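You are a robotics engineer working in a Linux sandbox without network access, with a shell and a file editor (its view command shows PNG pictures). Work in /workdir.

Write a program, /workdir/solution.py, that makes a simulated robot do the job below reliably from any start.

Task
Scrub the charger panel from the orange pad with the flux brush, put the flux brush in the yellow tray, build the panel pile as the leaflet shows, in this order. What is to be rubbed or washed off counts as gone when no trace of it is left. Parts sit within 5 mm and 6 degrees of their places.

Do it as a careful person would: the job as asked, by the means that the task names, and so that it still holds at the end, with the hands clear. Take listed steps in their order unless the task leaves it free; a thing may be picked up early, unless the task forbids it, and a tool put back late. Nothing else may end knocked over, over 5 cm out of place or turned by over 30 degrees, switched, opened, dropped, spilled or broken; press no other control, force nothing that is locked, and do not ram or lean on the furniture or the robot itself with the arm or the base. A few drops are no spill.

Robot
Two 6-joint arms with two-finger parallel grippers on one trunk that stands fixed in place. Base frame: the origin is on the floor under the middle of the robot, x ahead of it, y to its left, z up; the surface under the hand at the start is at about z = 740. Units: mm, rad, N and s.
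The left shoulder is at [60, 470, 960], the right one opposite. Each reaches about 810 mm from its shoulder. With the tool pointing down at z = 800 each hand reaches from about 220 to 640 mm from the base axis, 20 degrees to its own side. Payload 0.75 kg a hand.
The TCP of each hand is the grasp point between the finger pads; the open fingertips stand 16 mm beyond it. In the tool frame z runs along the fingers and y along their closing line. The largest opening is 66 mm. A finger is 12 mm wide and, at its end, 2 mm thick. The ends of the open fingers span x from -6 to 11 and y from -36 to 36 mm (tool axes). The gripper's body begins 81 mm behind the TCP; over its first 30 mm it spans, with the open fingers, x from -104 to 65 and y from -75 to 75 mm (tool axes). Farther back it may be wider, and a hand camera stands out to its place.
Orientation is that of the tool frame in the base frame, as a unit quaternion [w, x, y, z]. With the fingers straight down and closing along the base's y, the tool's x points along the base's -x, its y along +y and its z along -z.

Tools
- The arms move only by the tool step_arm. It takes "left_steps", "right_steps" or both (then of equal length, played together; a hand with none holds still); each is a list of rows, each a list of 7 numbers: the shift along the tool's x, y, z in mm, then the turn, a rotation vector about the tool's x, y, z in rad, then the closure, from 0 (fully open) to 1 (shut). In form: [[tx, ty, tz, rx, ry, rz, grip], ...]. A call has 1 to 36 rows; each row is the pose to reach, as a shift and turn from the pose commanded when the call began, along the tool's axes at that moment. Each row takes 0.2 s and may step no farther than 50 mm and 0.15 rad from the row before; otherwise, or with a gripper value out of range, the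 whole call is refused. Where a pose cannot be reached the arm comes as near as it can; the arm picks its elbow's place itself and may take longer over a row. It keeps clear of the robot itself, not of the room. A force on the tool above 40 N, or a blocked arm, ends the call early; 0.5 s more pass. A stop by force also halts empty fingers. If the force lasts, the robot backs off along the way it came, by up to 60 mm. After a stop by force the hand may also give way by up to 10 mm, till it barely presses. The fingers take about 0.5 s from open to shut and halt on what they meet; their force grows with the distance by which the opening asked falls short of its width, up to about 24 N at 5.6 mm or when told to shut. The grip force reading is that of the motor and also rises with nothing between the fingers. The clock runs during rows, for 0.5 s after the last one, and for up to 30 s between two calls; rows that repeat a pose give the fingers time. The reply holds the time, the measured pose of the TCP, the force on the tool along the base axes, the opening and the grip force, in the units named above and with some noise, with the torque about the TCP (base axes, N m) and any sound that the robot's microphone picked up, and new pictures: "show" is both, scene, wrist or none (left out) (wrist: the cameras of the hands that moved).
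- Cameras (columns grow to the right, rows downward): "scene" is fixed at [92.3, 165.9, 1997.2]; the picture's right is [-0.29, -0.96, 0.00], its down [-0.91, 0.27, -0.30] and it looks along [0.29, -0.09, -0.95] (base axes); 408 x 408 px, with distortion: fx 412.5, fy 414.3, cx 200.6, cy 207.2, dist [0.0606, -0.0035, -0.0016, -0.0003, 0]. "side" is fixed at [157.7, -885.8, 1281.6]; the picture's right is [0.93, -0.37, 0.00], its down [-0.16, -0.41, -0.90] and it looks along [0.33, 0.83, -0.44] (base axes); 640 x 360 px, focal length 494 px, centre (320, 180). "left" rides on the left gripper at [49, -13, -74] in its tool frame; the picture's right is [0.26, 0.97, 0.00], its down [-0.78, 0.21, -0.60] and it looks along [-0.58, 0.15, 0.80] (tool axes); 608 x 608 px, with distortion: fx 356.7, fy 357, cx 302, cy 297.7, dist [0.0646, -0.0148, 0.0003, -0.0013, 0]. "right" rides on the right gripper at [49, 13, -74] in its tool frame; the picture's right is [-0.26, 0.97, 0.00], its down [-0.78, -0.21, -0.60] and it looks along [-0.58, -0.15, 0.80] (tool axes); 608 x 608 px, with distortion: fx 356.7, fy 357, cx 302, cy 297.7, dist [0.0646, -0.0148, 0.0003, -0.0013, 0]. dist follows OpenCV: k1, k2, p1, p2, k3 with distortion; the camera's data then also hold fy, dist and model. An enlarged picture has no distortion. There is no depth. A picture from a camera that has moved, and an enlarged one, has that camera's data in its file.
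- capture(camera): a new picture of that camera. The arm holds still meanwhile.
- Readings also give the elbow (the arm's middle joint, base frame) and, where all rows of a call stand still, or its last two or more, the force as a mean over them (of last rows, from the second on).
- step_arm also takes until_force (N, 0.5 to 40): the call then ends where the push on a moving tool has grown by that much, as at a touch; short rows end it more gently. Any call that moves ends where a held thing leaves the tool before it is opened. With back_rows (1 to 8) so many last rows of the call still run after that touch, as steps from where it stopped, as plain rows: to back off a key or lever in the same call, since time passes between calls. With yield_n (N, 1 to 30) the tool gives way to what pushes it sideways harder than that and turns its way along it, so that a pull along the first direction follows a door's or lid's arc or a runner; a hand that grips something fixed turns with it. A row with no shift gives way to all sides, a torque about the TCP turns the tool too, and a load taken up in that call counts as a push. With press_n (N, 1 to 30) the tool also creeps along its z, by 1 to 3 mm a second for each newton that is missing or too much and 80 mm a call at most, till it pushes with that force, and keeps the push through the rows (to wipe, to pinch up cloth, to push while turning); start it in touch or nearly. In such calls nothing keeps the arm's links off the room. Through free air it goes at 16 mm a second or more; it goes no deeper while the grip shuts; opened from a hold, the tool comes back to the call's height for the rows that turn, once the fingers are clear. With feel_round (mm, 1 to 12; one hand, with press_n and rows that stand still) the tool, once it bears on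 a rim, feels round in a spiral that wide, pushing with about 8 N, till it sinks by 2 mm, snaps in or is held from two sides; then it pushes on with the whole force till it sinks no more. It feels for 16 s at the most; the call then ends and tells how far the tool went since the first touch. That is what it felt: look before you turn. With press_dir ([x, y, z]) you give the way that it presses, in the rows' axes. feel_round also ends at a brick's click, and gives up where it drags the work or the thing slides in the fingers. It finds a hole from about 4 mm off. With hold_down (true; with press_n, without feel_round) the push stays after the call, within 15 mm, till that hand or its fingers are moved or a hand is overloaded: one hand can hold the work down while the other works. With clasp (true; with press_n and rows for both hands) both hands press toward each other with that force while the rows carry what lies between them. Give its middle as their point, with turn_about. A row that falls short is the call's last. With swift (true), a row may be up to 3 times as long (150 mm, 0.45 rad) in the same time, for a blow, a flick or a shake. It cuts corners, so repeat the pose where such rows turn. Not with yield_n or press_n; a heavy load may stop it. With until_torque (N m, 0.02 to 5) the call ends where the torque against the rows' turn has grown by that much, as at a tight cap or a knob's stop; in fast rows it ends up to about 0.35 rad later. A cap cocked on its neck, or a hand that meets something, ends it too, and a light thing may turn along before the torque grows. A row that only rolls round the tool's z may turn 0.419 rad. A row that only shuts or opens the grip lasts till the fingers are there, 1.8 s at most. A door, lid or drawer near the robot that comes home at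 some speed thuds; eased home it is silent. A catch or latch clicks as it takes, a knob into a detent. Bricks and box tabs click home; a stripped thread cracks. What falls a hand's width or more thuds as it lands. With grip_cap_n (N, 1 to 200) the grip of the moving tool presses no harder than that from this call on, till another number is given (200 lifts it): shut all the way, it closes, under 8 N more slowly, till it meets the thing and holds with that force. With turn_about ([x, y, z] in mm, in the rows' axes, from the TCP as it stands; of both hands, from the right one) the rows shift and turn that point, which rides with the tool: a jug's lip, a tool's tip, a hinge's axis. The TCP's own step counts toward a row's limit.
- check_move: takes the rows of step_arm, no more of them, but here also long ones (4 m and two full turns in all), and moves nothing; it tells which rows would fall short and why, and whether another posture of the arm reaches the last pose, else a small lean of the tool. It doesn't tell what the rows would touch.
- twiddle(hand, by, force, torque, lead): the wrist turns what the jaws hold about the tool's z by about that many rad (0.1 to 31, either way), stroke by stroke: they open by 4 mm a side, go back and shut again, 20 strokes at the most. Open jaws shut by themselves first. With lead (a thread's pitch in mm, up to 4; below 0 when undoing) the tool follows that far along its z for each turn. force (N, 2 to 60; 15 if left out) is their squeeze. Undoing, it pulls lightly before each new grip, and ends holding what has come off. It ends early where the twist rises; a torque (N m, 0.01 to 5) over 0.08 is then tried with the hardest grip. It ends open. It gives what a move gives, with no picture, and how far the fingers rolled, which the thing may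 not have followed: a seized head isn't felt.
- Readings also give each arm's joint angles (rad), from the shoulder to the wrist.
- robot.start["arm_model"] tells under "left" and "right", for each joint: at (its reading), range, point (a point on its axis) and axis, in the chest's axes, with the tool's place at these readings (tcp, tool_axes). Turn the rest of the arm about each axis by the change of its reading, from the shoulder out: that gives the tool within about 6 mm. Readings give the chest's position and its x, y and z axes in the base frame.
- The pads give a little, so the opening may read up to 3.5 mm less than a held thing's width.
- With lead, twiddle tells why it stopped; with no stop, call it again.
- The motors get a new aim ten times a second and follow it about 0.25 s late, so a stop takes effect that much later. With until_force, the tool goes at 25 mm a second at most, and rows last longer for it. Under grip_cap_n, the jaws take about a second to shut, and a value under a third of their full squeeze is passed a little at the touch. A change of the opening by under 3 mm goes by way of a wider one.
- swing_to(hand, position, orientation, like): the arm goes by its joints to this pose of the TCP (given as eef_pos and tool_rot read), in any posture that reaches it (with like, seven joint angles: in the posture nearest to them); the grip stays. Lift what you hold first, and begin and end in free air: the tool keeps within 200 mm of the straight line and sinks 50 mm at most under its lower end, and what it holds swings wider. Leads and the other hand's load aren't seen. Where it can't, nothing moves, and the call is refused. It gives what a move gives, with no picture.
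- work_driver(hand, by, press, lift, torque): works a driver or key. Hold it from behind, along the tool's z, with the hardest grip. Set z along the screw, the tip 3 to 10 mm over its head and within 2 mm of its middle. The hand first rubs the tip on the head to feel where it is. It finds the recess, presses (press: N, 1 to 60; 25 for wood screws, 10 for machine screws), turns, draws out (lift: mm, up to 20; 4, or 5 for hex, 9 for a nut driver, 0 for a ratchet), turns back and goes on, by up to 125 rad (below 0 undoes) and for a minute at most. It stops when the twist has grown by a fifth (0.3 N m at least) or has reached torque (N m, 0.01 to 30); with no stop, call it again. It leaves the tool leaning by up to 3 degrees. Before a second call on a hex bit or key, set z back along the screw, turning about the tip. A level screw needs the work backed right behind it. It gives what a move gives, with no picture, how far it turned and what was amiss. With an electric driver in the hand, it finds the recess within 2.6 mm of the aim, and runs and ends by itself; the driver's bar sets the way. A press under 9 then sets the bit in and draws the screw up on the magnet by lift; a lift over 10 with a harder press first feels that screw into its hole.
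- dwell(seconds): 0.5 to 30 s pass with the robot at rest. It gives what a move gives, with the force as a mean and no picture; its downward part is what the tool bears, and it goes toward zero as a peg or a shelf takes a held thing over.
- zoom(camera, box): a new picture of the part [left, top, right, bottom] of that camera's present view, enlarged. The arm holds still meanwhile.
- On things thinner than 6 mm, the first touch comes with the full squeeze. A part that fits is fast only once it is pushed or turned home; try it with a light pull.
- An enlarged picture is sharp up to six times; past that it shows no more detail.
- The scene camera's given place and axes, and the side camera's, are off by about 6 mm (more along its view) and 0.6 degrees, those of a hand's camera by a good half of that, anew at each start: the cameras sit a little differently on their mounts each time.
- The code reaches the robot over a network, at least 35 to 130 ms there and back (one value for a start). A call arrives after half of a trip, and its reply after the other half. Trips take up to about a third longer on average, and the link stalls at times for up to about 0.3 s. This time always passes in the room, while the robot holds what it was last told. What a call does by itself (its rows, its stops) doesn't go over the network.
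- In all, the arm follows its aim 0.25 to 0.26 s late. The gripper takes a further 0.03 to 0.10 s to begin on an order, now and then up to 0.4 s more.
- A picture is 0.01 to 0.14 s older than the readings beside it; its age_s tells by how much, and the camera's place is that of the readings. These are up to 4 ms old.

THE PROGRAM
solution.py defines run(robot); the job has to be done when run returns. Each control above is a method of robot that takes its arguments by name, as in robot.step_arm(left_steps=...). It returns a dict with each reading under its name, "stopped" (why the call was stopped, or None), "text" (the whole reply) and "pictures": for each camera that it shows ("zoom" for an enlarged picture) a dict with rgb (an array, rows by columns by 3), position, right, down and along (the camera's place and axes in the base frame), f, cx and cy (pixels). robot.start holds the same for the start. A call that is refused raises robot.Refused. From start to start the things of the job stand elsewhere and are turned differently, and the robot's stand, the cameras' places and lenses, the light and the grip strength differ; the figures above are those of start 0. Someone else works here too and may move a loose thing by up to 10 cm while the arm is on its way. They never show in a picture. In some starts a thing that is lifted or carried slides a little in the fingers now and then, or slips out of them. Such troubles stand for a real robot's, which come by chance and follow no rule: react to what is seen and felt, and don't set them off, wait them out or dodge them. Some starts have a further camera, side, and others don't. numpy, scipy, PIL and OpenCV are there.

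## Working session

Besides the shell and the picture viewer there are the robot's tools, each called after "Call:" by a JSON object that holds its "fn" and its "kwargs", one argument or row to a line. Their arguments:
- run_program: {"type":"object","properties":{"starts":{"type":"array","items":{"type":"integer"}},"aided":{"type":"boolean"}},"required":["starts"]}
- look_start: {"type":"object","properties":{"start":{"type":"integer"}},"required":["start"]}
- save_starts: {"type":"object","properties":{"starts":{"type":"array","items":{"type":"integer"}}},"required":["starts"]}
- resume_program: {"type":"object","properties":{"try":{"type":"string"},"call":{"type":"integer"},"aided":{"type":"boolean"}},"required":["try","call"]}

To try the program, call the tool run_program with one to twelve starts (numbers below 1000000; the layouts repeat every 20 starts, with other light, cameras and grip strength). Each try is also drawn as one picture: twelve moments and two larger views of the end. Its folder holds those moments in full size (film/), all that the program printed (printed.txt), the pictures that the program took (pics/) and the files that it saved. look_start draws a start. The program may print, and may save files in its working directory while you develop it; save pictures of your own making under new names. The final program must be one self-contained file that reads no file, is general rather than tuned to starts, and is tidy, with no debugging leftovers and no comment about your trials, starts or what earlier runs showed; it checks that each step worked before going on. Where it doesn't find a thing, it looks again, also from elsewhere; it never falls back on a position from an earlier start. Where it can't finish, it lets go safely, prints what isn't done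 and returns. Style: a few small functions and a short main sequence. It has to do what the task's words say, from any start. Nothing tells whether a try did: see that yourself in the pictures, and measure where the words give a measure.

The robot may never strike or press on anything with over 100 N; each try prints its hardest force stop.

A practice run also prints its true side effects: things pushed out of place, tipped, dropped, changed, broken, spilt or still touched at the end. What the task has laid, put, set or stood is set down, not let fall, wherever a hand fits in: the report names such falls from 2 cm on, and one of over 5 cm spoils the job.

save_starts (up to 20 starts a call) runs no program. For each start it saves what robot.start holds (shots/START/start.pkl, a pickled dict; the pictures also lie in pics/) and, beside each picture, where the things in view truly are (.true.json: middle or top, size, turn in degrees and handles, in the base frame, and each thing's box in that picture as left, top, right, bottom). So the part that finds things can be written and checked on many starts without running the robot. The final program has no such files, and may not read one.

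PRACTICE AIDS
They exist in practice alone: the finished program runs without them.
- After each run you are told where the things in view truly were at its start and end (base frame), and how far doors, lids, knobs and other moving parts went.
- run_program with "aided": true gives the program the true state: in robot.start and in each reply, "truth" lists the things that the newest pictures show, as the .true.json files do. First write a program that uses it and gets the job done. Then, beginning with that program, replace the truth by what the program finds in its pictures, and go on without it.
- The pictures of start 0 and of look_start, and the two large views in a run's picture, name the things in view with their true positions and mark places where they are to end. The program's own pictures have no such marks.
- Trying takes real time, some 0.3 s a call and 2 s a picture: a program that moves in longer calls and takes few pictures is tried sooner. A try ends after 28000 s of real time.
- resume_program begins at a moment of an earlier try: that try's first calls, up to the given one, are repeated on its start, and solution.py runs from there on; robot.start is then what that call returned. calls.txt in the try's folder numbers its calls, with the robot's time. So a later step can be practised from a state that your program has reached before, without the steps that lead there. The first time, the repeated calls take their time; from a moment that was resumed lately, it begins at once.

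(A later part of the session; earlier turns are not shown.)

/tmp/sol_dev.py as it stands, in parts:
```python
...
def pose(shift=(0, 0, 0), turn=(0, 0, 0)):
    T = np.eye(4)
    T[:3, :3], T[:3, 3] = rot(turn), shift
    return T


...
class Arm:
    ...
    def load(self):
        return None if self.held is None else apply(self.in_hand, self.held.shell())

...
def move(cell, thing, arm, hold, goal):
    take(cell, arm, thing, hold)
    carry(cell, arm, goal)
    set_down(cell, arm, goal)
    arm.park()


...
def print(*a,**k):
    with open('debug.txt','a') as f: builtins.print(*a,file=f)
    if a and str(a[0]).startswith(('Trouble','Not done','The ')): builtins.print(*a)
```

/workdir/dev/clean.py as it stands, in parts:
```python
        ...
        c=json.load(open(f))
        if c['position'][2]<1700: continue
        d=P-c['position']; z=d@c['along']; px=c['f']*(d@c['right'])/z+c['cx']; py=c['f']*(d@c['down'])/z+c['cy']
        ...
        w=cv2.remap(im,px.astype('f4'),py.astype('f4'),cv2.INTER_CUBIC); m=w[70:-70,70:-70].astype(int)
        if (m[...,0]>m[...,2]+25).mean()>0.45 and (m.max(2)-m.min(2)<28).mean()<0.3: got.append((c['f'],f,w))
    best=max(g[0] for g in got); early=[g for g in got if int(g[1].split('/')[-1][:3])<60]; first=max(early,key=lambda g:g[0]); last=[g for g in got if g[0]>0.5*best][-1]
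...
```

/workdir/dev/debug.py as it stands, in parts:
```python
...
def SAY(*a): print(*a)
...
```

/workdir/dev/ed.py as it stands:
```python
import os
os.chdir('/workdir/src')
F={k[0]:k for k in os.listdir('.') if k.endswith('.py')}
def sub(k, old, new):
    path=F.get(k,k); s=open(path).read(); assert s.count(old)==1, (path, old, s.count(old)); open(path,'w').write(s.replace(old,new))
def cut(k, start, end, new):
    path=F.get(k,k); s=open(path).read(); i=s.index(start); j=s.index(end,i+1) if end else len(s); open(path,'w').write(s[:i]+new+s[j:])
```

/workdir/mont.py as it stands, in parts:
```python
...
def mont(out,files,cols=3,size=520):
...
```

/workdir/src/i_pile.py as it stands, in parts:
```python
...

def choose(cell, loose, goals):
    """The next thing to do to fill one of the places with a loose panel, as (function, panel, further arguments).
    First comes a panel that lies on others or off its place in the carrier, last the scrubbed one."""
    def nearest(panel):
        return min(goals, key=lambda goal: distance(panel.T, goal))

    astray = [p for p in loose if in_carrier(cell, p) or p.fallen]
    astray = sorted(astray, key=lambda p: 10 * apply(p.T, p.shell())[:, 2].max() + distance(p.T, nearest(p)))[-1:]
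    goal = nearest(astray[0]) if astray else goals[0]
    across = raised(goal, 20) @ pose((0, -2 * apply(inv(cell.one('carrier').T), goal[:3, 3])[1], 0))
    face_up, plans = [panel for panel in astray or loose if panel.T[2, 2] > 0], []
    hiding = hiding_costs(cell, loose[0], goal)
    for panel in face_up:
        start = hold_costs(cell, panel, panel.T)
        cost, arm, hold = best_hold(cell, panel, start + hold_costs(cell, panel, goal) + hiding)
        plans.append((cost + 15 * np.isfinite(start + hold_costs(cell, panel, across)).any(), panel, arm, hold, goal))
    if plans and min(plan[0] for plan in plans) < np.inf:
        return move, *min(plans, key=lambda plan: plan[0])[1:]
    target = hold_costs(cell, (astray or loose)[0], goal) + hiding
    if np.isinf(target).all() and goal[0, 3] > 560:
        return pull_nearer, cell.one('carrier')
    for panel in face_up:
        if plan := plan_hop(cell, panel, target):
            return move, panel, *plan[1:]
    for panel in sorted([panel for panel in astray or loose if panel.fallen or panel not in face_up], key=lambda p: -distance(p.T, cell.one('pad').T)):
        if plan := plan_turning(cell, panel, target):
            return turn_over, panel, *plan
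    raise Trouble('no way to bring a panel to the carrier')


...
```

View /tmp/clean.png

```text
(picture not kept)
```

```bash
cd /workdir && cat src/f_panels.py
```

```text
# ---------------------------------------------------------------- taking and setting down

NEAR = spread((15, 15, 3), (0.7, 0.7, 8))
SLENDER = spread((15, 15, 0.3), (0.2, 0.2, 8))
IN_RACK = spread((3, 3, 1), (0.5, 0.5, 1))
ASKEW = spread((3, 3, 15), (6, 6, 4))
IN_HAND = spread((5, 3, 5), (3, 9, 3))


@dataclass
class Hold:
    G: np.ndarray        # the tool's pose in the thing's frame
    opening: float
    widths: tuple        # the least and the most that the shut fingers may read
    cost: float


def room(arm, poses, blocks, **how):
    """The least gap on the way through these tool poses; far below zero where the arm cannot follow them."""
    path = []
    for T in poses:
        path.append(inverse(arm.hand, T))
        if path[-1] is None or np.abs(path[-1] - path[-min(2, len(path))]).max() > 1.1:
            return -1000.0
    spare = np.minimum(path - LOW, HIGH - path) * [20, 80, 32, 20, 60, 20]
    return min(arm.clearance(path, blocks, **how).min(), 5 + spare.min())


def backed(T, way):
    return T @ pose((0, 0, -way))


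def clear_height(cell, T):
    """How far a thing at T has to be raised to be free of the carrier's posts, or of its neighbours."""
    near = distance(cell.one('carrier').T, T) < 130 + 200 * slope(T)
    return max(35.0, near * (BENCH + 95 - T[2, 3])) + 50 * slope(T)


def look(cell, arm, thing):
    """Correct a thing's pose from a picture of the hand's camera."""
    view = cell.hand_view(arm, thing)
    sigma = ASKEW if thing.fallen else {'brush': SLENDER, 'panel': NEAR}.get(thing.kind, IN_RACK)
    for reaches in ((12, 5, 3), (30, 14, 6, 3)):
        found = track(cell, view, [thing], sigma, reaches)
        if found.holds(min(8, len(thing.model.marks) // 6), 0.55) and travelled(thing, found.D) < 20:
            return shift([thing], found.D)
    raise Trouble(f'the {thing.kind} is not where it was')


def measure_held(cell, arm, view, frame, sigma):
    """Correct how the held thing lies in the fingers, if the picture shows it well; sigma is its freedom in the frame."""
    thing = arm.held
    for reaches in ((14, 5, 3), (38, 14, 6, 3)):
        found = fit(view, [thing], frame, sigma, neighbours(cell.things, [thing]), reaches=reaches)
        DEBUG(view, thing, found)
        if found.holds(7, 0.6) and distance(found.D @ thing.T, thing.T) < 25:
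            thing.T = found.D @ thing.T
            arm.in_hand = inv(arm.tool) @ thing.T
            return


def approach(cell, arm, thing, T, opening):
    """Bring the hand to where it sees the thing and has a straight way on to T, and look."""
    blocks = cell.blocks(arm, [thing])
    options = [backed(T, 75), raised(backed(T, 45), 25), raised(T, 60), backed(T, 40), raised(T, 25)]
    arm.travel(next((V for V in options if room(arm, [V, *between(V, T, 20)], blocks, opening=opening, skip=3) > 4), T), opening=opening)
    look(cell, arm, thing)


def grasp(arm, thing, hold):
    arm.width = arm.grip(0)
    SAY('width', arm.width)
    if not hold.widths[0] <= arm.width <= hold.widths[1]:
        raise Trouble(f'the fingers missed the {thing.kind}')
    arm.held, arm.hold, arm.in_hand, arm.came_from = thing, hold, inv(arm.tool) @ thing.T, thing.T
    thing.fallen = False


def holding(arm):
    return arm.held is not None and arm.reading('grip_width') > 0.45 * arm.width


def check_hold(cell, arm):
    """Feel that the thing is still in the fingers and, for a panel held from above, see how it lies in them."""
    if not holding(arm):
        raise Trouble(f'the {arm.held.kind} has slipped out of the fingers')
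    if arm.held.kind == 'panel' and isinstance(arm.hold, Hold):
        measure_held(cell, arm, cell.hand_view(arm, arm.held), backed(arm.tool, -10), IN_HAND)


def check_below(cell, arm, point, kinds=('carrier', 'tray', 'pad')):
    """Make sure that what the hand has come to was not moved meanwhile, as far as that can be seen.
    A doubt that a clear look has already laid to rest is not raised again."""
    thing, in_sight = min(cell.all(*kinds), key=lambda thing: np.linalg.norm(thing.T[:3, 3] - point)), 0
    if np.linalg.norm(thing.T[:3, 3] - point) > 110:
        return
    for picture, sigma in ((lambda: cell.close_up([thing]), ON_BENCH), (lambda: cell.hand_view(arm, thing), NEAR)):
        found = track(cell, picture(), [thing], sigma, (10, 4, 3))
        if found.holds(5) and travelled(thing, found.D) < 7:
            return
        in_sight = max(in_sight, found.visible)
    if in_sight > 10 and (thing.doubted is None or distance(thing.doubted, thing.T) > 3):
        thing.doubted = thing.T
        raise Trouble(f'the {thing.kind} is not where it was')


def land(arm, T):
    """Go the last bit down to T: once more if friction holds the hand back, and easing off if it bears on something."""
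    arm.glide(T, pace=0.12)
    NOTE('landed', arm, T)
    lag, push = arm.tool[2, 3] - T[2, 3], arm.reading('force')[2]
    if lag > 1 and push > 13:
        arm.glide(raised(T, lag + 0.5), pace=0.12)
    elif lag > 2 and push < 8:
        arm.settle(inverse(arm.hand, T, SLACK), 2, 1)
    NOTE('   then', arm, T)
    return arm.tool[2, 3] - T[2, 3]


def take(cell, arm, thing, hold):
    """Take a thing from above and lift it clear."""
    approach(cell, arm, thing, thing.off_its_face(18) @ hold.G, hold.opening)
    arm.glide(thing.off_its_face(18) @ hold.G, within=2.5)
    look(cell, arm, thing)
    T = thing.T @ hold.G
    arm.glide(thing.off_its_face(13) @ hold.G, pace=0.2, within=1.2)
    if land(arm, T) > 7:
        raise Trouble(f'the fingers did not get down beside the {thing.kind}')
    grasp(arm, thing, hold)
    arm.glide(raised(T, clear_height(cell, thing.T)), pace=0.25)
    check_hold(cell, arm)


def carry(cell, arm, goal):
    """Bring the held thing over its goal."""
    arm.travel(raised(goal, clear_height(cell, goal)) @ inv(arm.in_hand))
    check_below(cell, arm, goal[:3, 3])
    check_hold(cell, arm)


def set_down(cell, arm, goal, within=0.9):
    """Lower the held thing and let go; on the way, the scene camera corrects a panel's aim."""
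    height = clear_height(cell, goal)
    for top, bottom, accuracy, pace in ((height, 22, 2.5 * within, 0.3), (22, 6, within, 0.15)):
        if arm.held.kind == 'panel':
            measure_held(cell, arm, cell.close_up([arm.held]), arm.held.T, spread((6, 6, 0.1), (0.05, 0.05, 1)))
        T = goal @ inv(arm.in_hand)
        arm.glide(raised(T, top), raised(T, bottom), pace=pace, within=accuracy)
    NOTE('over goal', arm, raised(T, 6))
    land(arm, T)
    arm.held.T, arm.held = goal, None
    arm.grip(arm.width + 8)
    arm.glide(raised(T, 14), pace=0.12)
    arm.glide(raised(T, height), pace=0.4)


def panel_holds():
    """The ways to hold a panel by one of its transformers, the tool leaning about its closing line."""
    holds = []
    for x, (closing, middle, opening, widths, cost), sign, lean in itertools.product(
            (-60, -20, 20, 60), (((1, 0, 0), (5.3, -8), 34, (16, 26), 0), ((0, 1, 0), (4, -7), 25, (12, 19), 8)), (1, -1),
            np.array([0, 12, -12, 24, -24, 32, -32, 39, -39, 46, -46]) * DEG):
        z = rot(np.multiply(closing, lean)) @ -UP
        tips = np.array([x + middle[0], middle[1], 5.5 + 6 * abs(np.sin(lean))]) + z * [5, 5, 0]
        G = axes(tips, z, np.multiply(closing, sign)) @ pose((-2.5, 0, -16))
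        holds.append(Hold(G, opening, widths, cost + 25 * lean ** 2 + abs(x) / 10))
    return holds


def neck_holds(up):
    """Holds on the slanted neck of the brush from above, the tool leaning about its closing line."""
    holds, across = [], np.array([0.56, 0.83, 0])
    for lean, side in itertools.product(np.array([0, 10, 20, 30, -8, -16, -24]) * DEG, (1, -1)):
        z = rot(-across * lean * up) @ (-UP * up)
        tips = np.array([7, -2, 0]) + z * (5.3 - 6 * np.sin(abs(lean))) / np.cos(lean)
        holds.append(Hold(axes(tips, z, across * side) @ pose((-2.5, 0, -16)), 30, (6, 16), abs(lean) * 10))
    return holds


HOLDS = {('panel', True): panel_holds(), ('brush', True): neck_holds(1), ('brush', False): neck_holds(-1)}


def holds(thing):
    return HOLDS[thing.kind, thing.kind == 'panel' or thing.T[2, 2] > 0]


def hold_costs(cell, thing, T):
    """For each arm and each hold, how cramped it is to take or set down the thing at T."""
    rooms, height = [], clear_height(cell, T)
    for arm in cell.arms:
        blocks = cell.blocks(arm, [thing])
        rooms.append([room(arm, [raised(T @ hold.G, h) for h in (0, height / 2, height)], blocks, opening=hold.opening, skip=3)
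                      for hold in holds(thing)])
    return np.where(np.array(rooms) > 3, 2 * np.maximum(12 - np.array(rooms), 0), np.inf)


def hiding_costs(cell, panel, T):
    """For each arm and each hold, a cost for hiding the panel at T from the scene camera."""
    def in_sight(arm, q):
        balls = arm.balls(q, 20)[0]
        return np.sum(np.all(np.linalg.norm(np.cross(balls[:, None, :3] - eye, rays), axis=-1) > balls[:, 3:] + 12, axis=0))

    eye = cell.scene_camera(cell.scene_error)[:3, 3]
    rays = apply(T, panel.model.marks) - eye
    rays /= np.linalg.norm(rays, axis=1, keepdims=True)
    return np.array([[0 if (q := inverse(arm.hand, T @ hold.G)) is None else max(0, 20 - in_sight(arm, q))
                      for hold in holds(panel)] for arm in cell.arms])


def best_hold(cell, thing, costs):
    """The least cost, and the arm and hold that it belongs to."""
    costs = costs + [hold.cost for hold in holds(thing)]
    arm, hold = np.unravel_index(costs.argmin(), costs.shape)
    return costs.min(), cell.arms[arm], holds(thing)[hold]


def free_spots(cell, thing):
    """Poses on the pad or the bench where the thing lies clear of everything, those between the arms first."""
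    pad, shell = cell.one('pad'), thing.shell(20)
    lying = RESTING[thing.kind][int(thing.kind == 'brush' and thing.T[2, 2] < 0)]
    on_pad = [pad.T @ flat(0, 0, yaw, PAD) for yaw in (0, np.pi) if thing.kind == 'panel']
    on_bench = [flat(x, y, yaw * DEG) @ lying for x in range(240, 660, 30) for y in range(-450, 420, 30) for yaw in range(0, 360, 30)
                if cv2.pointPolygonTest(cell.area, (x, y), True) > 30]
    for poses, without in ((on_pad, [thing, pad]), (sorted(on_bench, key=lambda T: abs(T[1, 3]) + T[0, 3] / 3), [thing])):
        back, half = cell.blocks(without=without)
        for T in poses:
            if gaps(level(apply(T, shell), 0)[None], (back[1:], half[1:]))[0] > 14 and all(
                    cv2.pointPolygonTest(cell.area, point, True) > -15 for point in apply(T, thing.shell(200))[:, :2].tolist()):
                yield T


def plan_hop(cell, thing, target):
    """The best move, as (cost, arm, hold, spot), to a free spot from which the thing can go on at the target's costs.
    Next best is a spot that brings it within reach of an arm that can serve the target."""
    start, plans = hold_costs(cell, thing, thing.T), []
    target = np.minimum(target, np.where(np.isinf(start).all(1), target.min(1) + 200, np.inf)[:, None])
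    for spot in itertools.islice(free_spots(cell, thing), 300 if np.isfinite(start).any() else 0):
        costs = hold_costs(cell, thing, spot)
        cost, arm, hold = best_hold(cell, thing, start + costs)
        cost += best_hold(cell, thing, costs + target)[0]
        plans += [(cost, arm, hold, spot)] if cost < np.inf else []
        if sum(plan[0] < 200 for plan in plans) > 12:
            break
    return min(plans, key=lambda plan: plan[0], default=None)


def move(cell, thing, arm, hold, goal):
    take(cell, arm, thing, hold)
    carry(cell, arm, goal)
    set_down(cell, arm, goal)
    arm.park()
```

```bash
cd /workdir && sed -i 's/(m.max(2)-m.min(2)<28).mean()<0.3/(m[...,0]>m[...,2]+25).mean()>0.72/' dev/clean.py && python dev/clean.py /tmp/clean.png 052 '88 332 99 99' && python - <<'E'
import cv2; i=cv2.imread('/tmp/clean.png'); cv2.imwrite('/tmp/clean.png',i[:,:500])
import glob,json,numpy as np
# carrier close-ups for 87
x,y,a=560,-7,np.radians(-88); R=np.array([[np.cos(a),-np.sin(a)],[np.sin(a),np.cos(a)]])
u,v=np.meshgrid(np.arange(-130,130,1.),np.arange(-130,130,1.)); P=np.dstack([np.dstack([u,v])@R.T+(x,y),np.full(u.shape,750.)])
out=[]
for f in sorted(glob.glob('runs/052_start87/pics/*_zoom.json')):
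    c=json.load(open(f))
    if c['position'][2]<1700: continue
    d=P-c['position']; z=d@c['along']; px=c['f']*(d@c['right'])/z+c['cx']; py=c['f']*(d@c['down'])/z+c['cy']
    im=cv2.imread(f[:-4]+'png')
    if ((px>0)&(py>0)&(px<im.shape[1])&(py<im.shape[0])).mean()<0.97 or c['f']<1200: continue
    w=cv2.remap(im,px.astype('f4'),py.astype('f4'),cv2.INTER_CUBIC); n=f.split('/')[-1][:-10]
    cv2.putText(w,n,(3,14),0,0.5,(0,255,255),1); out.append((int(n),w))
out.sort(key=lambda o:o[0]); print([o[0] for o in out])
import sys; sys.path.insert(0,'.'); from mont import mont
mont('/tmp/c87.png',[o[1] for o in out if o[0]>200][:48],8,220)
E
```

```text
[9, 206, 232, 247, 262, 280, 300, 318, 337, 356, 376, 405, 426, 442, 460, 479, 497, 511, 530, 544, 563, 582, 604, 620, 635, 653, 667, 682, 696, 710, 722, 737, 754, 770, 783, 801, 814, 828, 840, 841, 855, 868, 886, 903, 924, 936, 937, 948, 967, 985, 998, 1014, 1045, 1057, 1073, 1083, 1084, 1098, 1100]
```

View /tmp/clean.png

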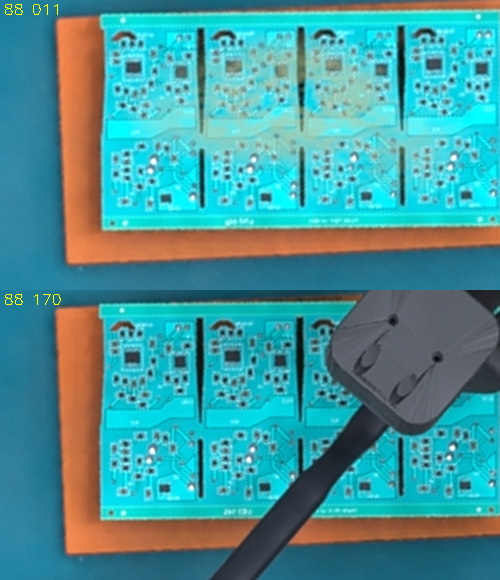

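View /tmp/c87.png

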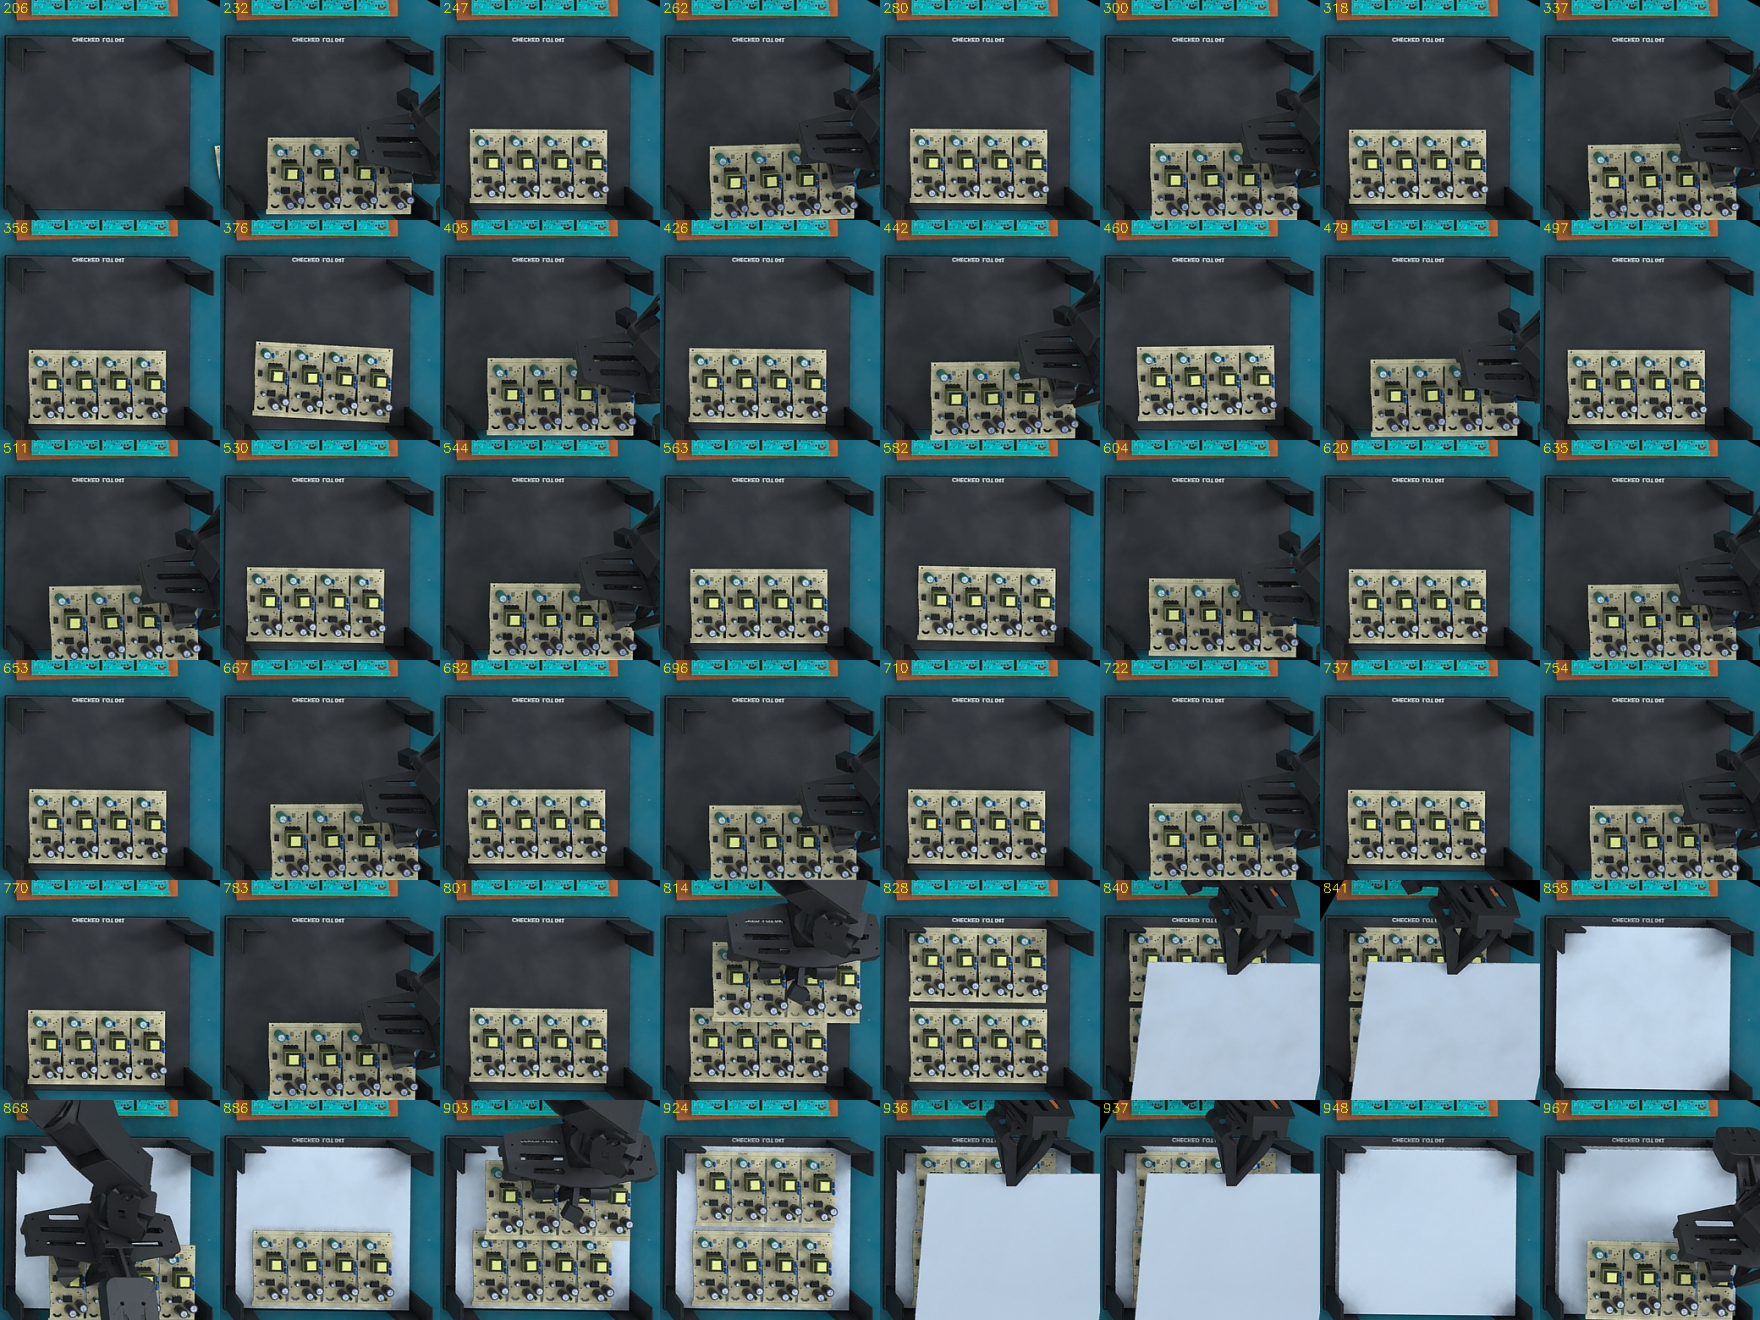

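```bash
cd /workdir && sed -i 's/(m\[...,0\]>m\[...,2\]+25).mean()>0.72/(m[...,0]>m[...,2]+25).mean()>0.72 and (m[...,0]>m[...,2]+25).reshape(3,50,6,60).mean((1,3)).min()>0.5/' dev/clean.py && python dev/clean.py /tmp/clean.png 052 '88 332 99 99' && python -c "
import cv2; i=cv2.imread('/tmp/clean.png'); cv2.imwrite('/tmp/clean.png',i[:,:500])"
grep -h -E "next|off panel" runs/050_start62/debug.txt | cut -c1-150 | head -30
```

```text
next move [277.9 304.6 740.    0.   -0.   -1.8] ['left', 6, '']
off panel [-0.84 47.18  6.    0.    0.    0.34]
next move [568.7 315.6 740.    0.   -0.   -1.4] ['left', 2, '']
off panel [-0.82 47.44  6.    0.    0.    0.33]
off panel [  0.67 -44.8    6.     0.     0.    -0.2 ]
next move [421.6 319.9 740.    0.   -0.   -1.8] ['left', 6, '']
off panel [-0.68 46.33 26.2   0.   -0.   -0.34]
next move [ 390.5 -158.2  740.    -0.    -0.    -1.5] ['right', 14, '']
off panel [  1.66 -47.04  26.2    0.    -0.     0.06]
off panel [-0.66 46.32 26.2   0.   -0.   -0.36]
next move [ 563.5 -169.7  740.    -0.    -0.    -1.5] ['right', 22, '']
off panel [-0.43 46.39 46.4   0.   -0.    0.04]
next turn_over [287.1  67.6 762.6   2.1   2.3   0. ] ['left', '', '', '', '', '']
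off panel [-0.39 46.4  46.4   0.   -0.    0.02]
next move [288.2  65.  745.   -0.   -0.    1.6] ['left', 2, '']
off panel [ -0.69 -45.67  46.4   -0.    -0.     0.26]
off panel [-0.42 46.36 46.4   0.   -0.    0.03]Traceback (most recent call last):
  File "/workdir/dev/clean.py", line 16, in <module>
    best=max(g[0] for g in got); early=[g for g in got if int(g[1].split('/')[-1][:3])<60]; first=max(early,key=lambda g:g[0]); last=[g for g in got if g[0]>0.5*best][-1]
ValueError: max() iterable argument is empty
```

View /tmp/clean.png

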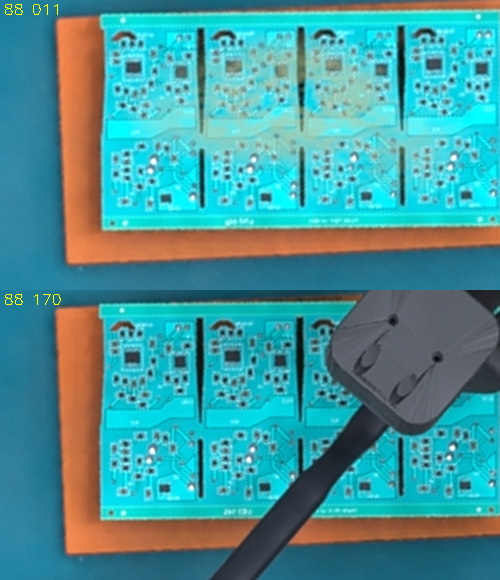

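```bash
cd /workdir && cat resume.sh build.sh dev/debug.py; grep -n "class Thing" -A22 src/b_models.py src/c_vision.py src/e_cell.py | cut -c1-170
```

```text
#!/bin/sh
# resume.sh RUN STEP [LAST_STEP]: build a program that goes on from a saved step
cd /workdir
cat dev/debug.py > /tmp/x.py
cat >> /tmp/x.py <<EOP
def run(robot):
    cell=load_state(robot,'/workdir/runs/$1/state$2.pkl')
    steps=[prepare,scrub,put_brush_away]+[add_panels,add_sheet]*3
    for number in range($2,${3:-8}+1):
        STEP(cell,number)
        if not persist(cell,steps[number],${4:-5}): return print('NOT DONE',number)
    STEP(cell,number+1)
EOP
./build.sh /tmp/x.py
python - <<EOP
import pickle
t=pickle.load(open('runs/$1/state$2.pkl','rb'))['reply']['time']; print('time',t)
EOP
grep "step $2 " runs/$1/printed.txt
#!/bin/sh
# build.sh [extra.py]: join src/*.py (and an experiment) into solution.py
cd /workdir; cat src/[a-z]_*.py $1 > solution.py


import pickle, time, traceback
np.set_printoptions(precision=2, suppress=True, linewidth=170)
def truth_errors(cell, truth):
    names={'panel':'charger panel','carrier':'panel carrier','brush':'flux brush','tray':'yellow tray','pad':'orange pad','holder':'sheet holder','separator':'separator sheet','cover':'cardboard cover','leaflet':'leaflet'}
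    out=[]
    for t in cell.things:
        c=[u for u in truth if u['name']==names[t.kind] and 'centre' in u]
        if c:
            u=min(c,key=lambda u:np.linalg.norm(u['centre'][:2]-t.T[:2,3]))
            out.append(f"{t.kind[:4]} {np.round(t.T[:2,3]-u['centre'][:2],1)} {(yaw_of(t.T)/DEG-u['yaw']+180)%360-180:.1f}")
    print('; '.join(out))
def save_state(cell,name='state.pkl'):
    pickle.dump(dict(things=[(t.kind,t.T) for t in cell.things],pile=[cell.things.index(t) for t in cell.pile],
        plain={k:getattr(cell,k) for k in ('furniture','area','calibrated','scene','scene_error')},first=cell.earlier and vars(cell.earlier),
        arms=[dict({k:getattr(a,k) for k in ('errors','mount','sent','bias','band','heading','opening','in_hand','width','came_from')},
                   held=cell.things.index(a.held) if a.held else None,hold=a.hold and (type(a.hold).__name__,vars(a.hold))) for a in cell.arms],
        reply={k:v for k,v in cell.reply.items() if k!='pictures'}),open(name,'wb'))
def first_of(path,cell):
    import glob,json,os
    f=sorted(glob.glob(os.path.dirname(path)+'/pics/*_zoom.json'))[0]; d=json.load(open(f)); d['rgb']=cv2.imread(f[:-4]+'png')[...,::-1].copy()
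    return View.of(d,camera_pose(cell.scene))
def load_state(robot,path):
    s=pickle.load(open(path,'rb'))
    robot.start.setdefault('pictures',{})
    for k in ('scene','left','right'): robot.start['pictures'].setdefault(k,s['plain']['scene'])
    for k,v in s['reply'].items(): robot.start.setdefault(k,v)
    cell=Cell(robot); cell.things=[Thing(*t) for t in s['things']]; cell.pile=[cell.things[i] for i in s['pile']]
    for k,v in s['plain'].items(): setattr(cell,k,v)
    cell.first_view=cell.earlier=View(**s['first']) if s.get('first') else first_of(path,cell)
    for a,d in zip(cell.arms,s['arms']):
        for k,v in d.items(): setattr(a,k,v)
        if a.held is not None: a.held=cell.things[a.held]
        a.hold=globals()[a.hold[0]](**a.hold[1]) if a.hold and a.held else None
    return cell
SHOT=[0]
def overlay(view,things):
    drawn,owner=draw(view,things); im=view.rgb.copy()
    e=cv2.Canny(drawn,60,120)>0; im[e]=(im[e]*0.4+np.array([255,0,255])*0.6); return im
def DEBUG(view,thing,found):
    cell=LAST['cell']
    SHOT[0]+=1
    T=found.D@thing.T; d=np.r_[T[:3,3]-thing.T[:3,3],twist(found.D)[3:]/DEG]
    print(f'look {SHOT[0]} {thing.kind} {found.good}/{found.visible}',d.round(1))
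    cv2.imwrite(f'look{SHOT[0]:03d}.jpg',overlay(view,moved([thing],found.D))[...,::-1])
    pickle.dump((view.rgb,view.K,view.C,view.hidden,thing.kind,thing.T,[(t.kind,t.T) for t in cell.things if t is not thing]),open(f'look{SHOT[0]:03d}.pkl','wb'))
def NOTE(text,arm,T):
    print(text,f't={arm.cell.reply["time"]:.0f}','off',np.r_[arm.tool[:3,3]-T[:3,3],twist(arm.tool@inv(T))[3:]/DEG].round(1),'F',arm.reading('force'))
def TRUTH(reply,*names):
    for t in reply.get('truth',[]):
        if 'centre' in t and any(n in t['name'] for n in names): print('   true',t['name'],t['centre'],t['yaw'],t['tilt'],t['foot_top_z'])
def LOG(arm,q,off):
    print('  err',((arm.q-q)*1000).round(1),'cmd-read',((arm.sent-arm.read_joints()+sag(arm.q))*1000).round(1),'head',arm.heading.astype(int),np.linalg.norm(off[:3]).round(1))
def SNAP(cell,arm):
    SHOT[0]+=1
    r=cell.call('capture',camera=arm.hand); cv2.imwrite(f'look{SHOT[0]:03d}.jpg',r['pictures'][arm.hand]['rgb'][...,::-1]); print('snap',SHOT[0])
LAST={}
_call=Cell.call
def _spy(cell,name,**k):
    LAST['cell']=cell; r=_call(cell,name,**k); LAST['n']=LAST.get('n',0)+1
    if 'time' in r and name!='zoom':
        h='left' if 'left_steps' in k or k.get('hand',k.get('camera'))=='left' else 'right'
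        extra=[l for l in r.get('text','').split('\n') if not l.startswith(('left_','right_','time','chest','left joints','right joints'))]
        open('log.txt','a').write(f"{r['time']} {name} {h} n={len(k.get(h+'_steps',[]))} pos={r[h+'_eef_pos']} q={r[h+'_joint angles']} F={r[h+'_force']} w={r[h+'_grip_width']} {extra}\n")
    if 'truth' in r: LAST['truth']=r['truth']
    if r.get('sound') or 'thud' in r.get('text','') : print('SOUND',r.get('sound'),r['text'][-200:])
    return r
Cell.call=_spy
def TRUE(cell):
    ts=[t for t in LAST.get('truth',[]) if 'centre' in t]
    c=[t for t in ts if t['name']=='panel carrier']
    if not c: return
    C=flat(*c[0]['centre'][:2],c[0]['yaw']*DEG)
    print('   TRUE carrier',c[0]['centre'],c[0]['yaw'],[(t['name'][:4],apply(inv(C),t['centre']).round(1).tolist(),round(t['yaw']-c[0]['yaw'],1),t['tilt']) for t in ts if t is not c[0] and np.linalg.norm(np.subtract(t['centre'],c[0]['centre'])[:2])<130])
def SAY(*a): print(*a)
def STEP(cell,number):
    print(f'===== step {number} t={cell.reply["time"]} calls={LAST.get("n",0)} cpu={time.process_time():.0f} wall={time.strftime("%H:%M:%S")}'); save_state(cell,f'state{number}.pkl')
import builtins
def print(*a,**k):
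    with open('debug.txt','a') as f: builtins.print(*a,file=f)
    if a and str(a[0]).startswith(('Trouble','Not done','The ')): builtins.print(*a)
src/b_models.py:18:class Thing:
src/b_models.py-19-    kind: str
src/b_models.py-20-    T: np.ndarray
src/b_models.py-21-    doubted: np.ndarray = None     # its pose when a picture last seemed to show it gone
src/b_models.py-22-    fallen: bool = False           # it lies on other things or leans on them
src/b_models.py-23-
src/b_models.py-24-    @property
src/b_models.py-25-    def model(self):
src/b_models.py-26-        return MODELS[self.kind]
src/b_models.py-27-
src/b_models.py-28-    def seen_from(self, C):
src/b_models.py-29-        """The parts to draw and the marks to look for."""
src/b_models.py-30-        if self.model.back and (C - self.T)[:3, 3] @ self.T[:3, 2] < 0:
src/b_models.py-31-            return self.model.parts + self.model.back[0], self.model.back[1]
src/b_models.py-32-        return self.model.parts, self.model.marks
src/b_models.py-33-
src/b_models.py-34-    def off_its_face(self, way):
src/b_models.py-35-        """Its pose moved so far along the normal that points up."""
src/b_models.py-36-        return self.T @ pose((0, 0, way * np.sign(self.T[2, 2])))
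src/b_models.py-37-
src/b_models.py-38-    def shell(self, gap=25):
src/b_models.py-39-        """Points all over the outside of the thing, in its own frame."""
src/b_models.py-40-        return np.array([point for low, high in self.model.blocks for point in itertools.product(
```

```bash
cd /workdir && sed -i 's/ and (m\[...,0\]>m\[...,2\]+25).reshape(3,50,6,60).mean((1,3)).min()>0.5//' dev/clean.py && python - <<'E'
import glob,json,numpy as np,cv2,sys,re
x,y,a=332,99,np.radians(99); R=np.array([[np.cos(a),-np.sin(a)],[np.sin(a),np.cos(a)]])
u,v=np.meshgrid(np.arange(-90,120,.5),np.arange(-58,58,.5)); P=np.dstack([np.dstack([u,v])@R.T+(x,y),np.full(u.shape,762.)])
out=[]
for f in sorted(glob.glob('runs/052_start88/pics/*_zoom.json')):
    c=json.load(open(f))
    if c['position'][2]<1700: continue
    d=P-c['position']; z=d@c['along']; px=c['f']*(d@c['right'])/z+c['cx']; py=c['f']*(d@c['down'])/z+c['cy']
    im=cv2.imread(f[:-4]+'png')
    if ((px>0)&(py>0)&(px<im.shape[1])&(py<im.shape[0])).mean()<0.9 or c['f']<1500: continue
    w=cv2.remap(im,px.astype('f4'),py.astype('f4'),cv2.INTER_CUBIC); n=f.split('/')[-1][:-10]
    cv2.putText(w,n,(3,14),0,0.5,(0,255,255),1); out.append(w)
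sys.path.insert(0,'.'); from mont import mont
mont('/tmp/clean.png',out[:9],3,420)
# re-lays
for f in sorted(glob.glob('runs/04[39]_*/debug.txt')+glob.glob('runs/050_*/debug.txt')):
    L=[l for l in open(f) if l.startswith(('next','off panel','=====','Trouble'))]
    seq=[];cur=None
    for l in L:
        if l.startswith('off panel'):
            v=np.array(re.sub(r'[\[\]]','',l[10:]).split(),float)
            if cur is not None: cur.append(v)
        else:
            cur=[]; seq.append((l.strip(),cur))
    seen=[];txt=[]
    for l,c in seq:
        if l.startswith('====='): seen=[]
        for v in c:
            if not any(np.linalg.norm(v[:2]-s[:2])<0.35 for s in seen):
                seen.append(v); m=np.hypot(v[0],abs(v[1])-45)
                txt.append((l,v,m))
    for i,(l,v,m) in enumerate(txt):
        if 3.2<m<10:
            nx=txt[i+1] if i+1<len(txt) else None
            print(f[5:16],l[-22:],f'({v[0]:.1f},{v[1]:.1f}) z{v[2]:.0f}','->',nx and (nx[0][-22:],f'({nx[1][0]:.1f},{nx[1][1]:.1f}) z{nx[1][2]:.0f}'))
E
```

```text
050_start64  -1.6] ['left', 6, ''] (3.5,45.6) z26 -> (" -1.5] ['left', 6, '']", '(-0.1,45.7) z26')
050_start72  -1.5] ['left', 7, ''] (3.2,46.7) z26 -> (" -1.4] ['left', 7, '']", '(-0.1,46.1) z26')
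050_start72 -1.6] ['left', 18, ''] (0.8,-49.5) z26 -> (" -1.4] ['left', 2, '']", '(0.9,-44.9) z26')
050_start85 -1.8] ['left', 14, ''] (1.3,48.0) z46 -> (" -0. ] ['left', 3, '']", '(-0.0,-45.2) z46')
050_start86 3.1] ['right', 14, ''] (-0.8,48.4) z26 -> ("  1.8] ['left', 6, '']", '(4.5,47.5) z26')
050_start86   1.8] ['left', 6, ''] (4.5,47.5) z26 -> ("  1.8] ['left', 6, '']", '(2.4,46.4) z26')
```

View /tmp/clean.png

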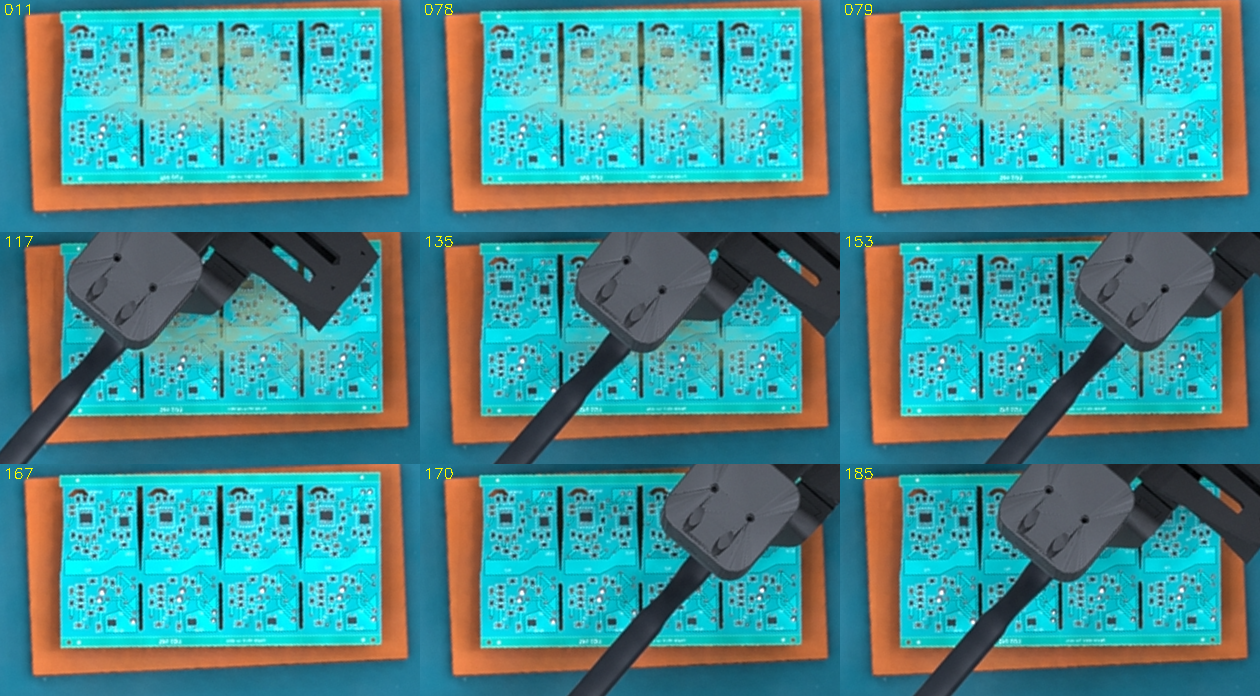

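```bash
cd /workdir && cp -r src keep/src_052 && python - <<'E'
import sys; sys.path.insert(0,'/workdir/dev')
from ed import *
sub('b',"    fallen: bool = False           # it lies on other things or leans on them\n",
"    fallen: bool = False           # it lies on other things or leans on them\n    aim_off: np.ndarray = 0        # how far beside its place it was last aimed\n")
sub('i','''def choose(cell, loose, goals):''','''def stack(cell, panel, arm, hold, goal):
    """Lay a panel in its place; if it has just missed that place, aim off against a third of the miss."""
    miss = (panel.T - goal)[:3, 3] * (1, 1, 0)
    panel.aim_off = np.clip(panel.aim_off - miss / 3, -2.5, 2.5) * (np.linalg.norm(miss) < 7)
    SAY('aim off', panel.aim_off)
    move(cell, panel, arm, hold, pose(panel.aim_off) @ goal)


def choose(cell, loose, goals):''')
sub('i',"return move, *min(plans, key=lambda plan: plan[0])[1:]","return stack, *min(plans, key=lambda plan: plan[0])[1:]")
E
./build.sh dev/debug.py && python -c "import solution" && sed -n 14,24p src/b_models.py
```

```text
    back: tuple = ()   # further parts, and other marks, for a view of its underside


@dataclass(eq=False)
class Thing:
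    kind: str
    T: np.ndarray
    doubted: np.ndarray = None     # its pose when a picture last seemed to show it gone
    fallen: bool = False           # it lies on other things or leans on them
    aim_off: np.ndarray = 0        # how far beside its place it was last aimed
```

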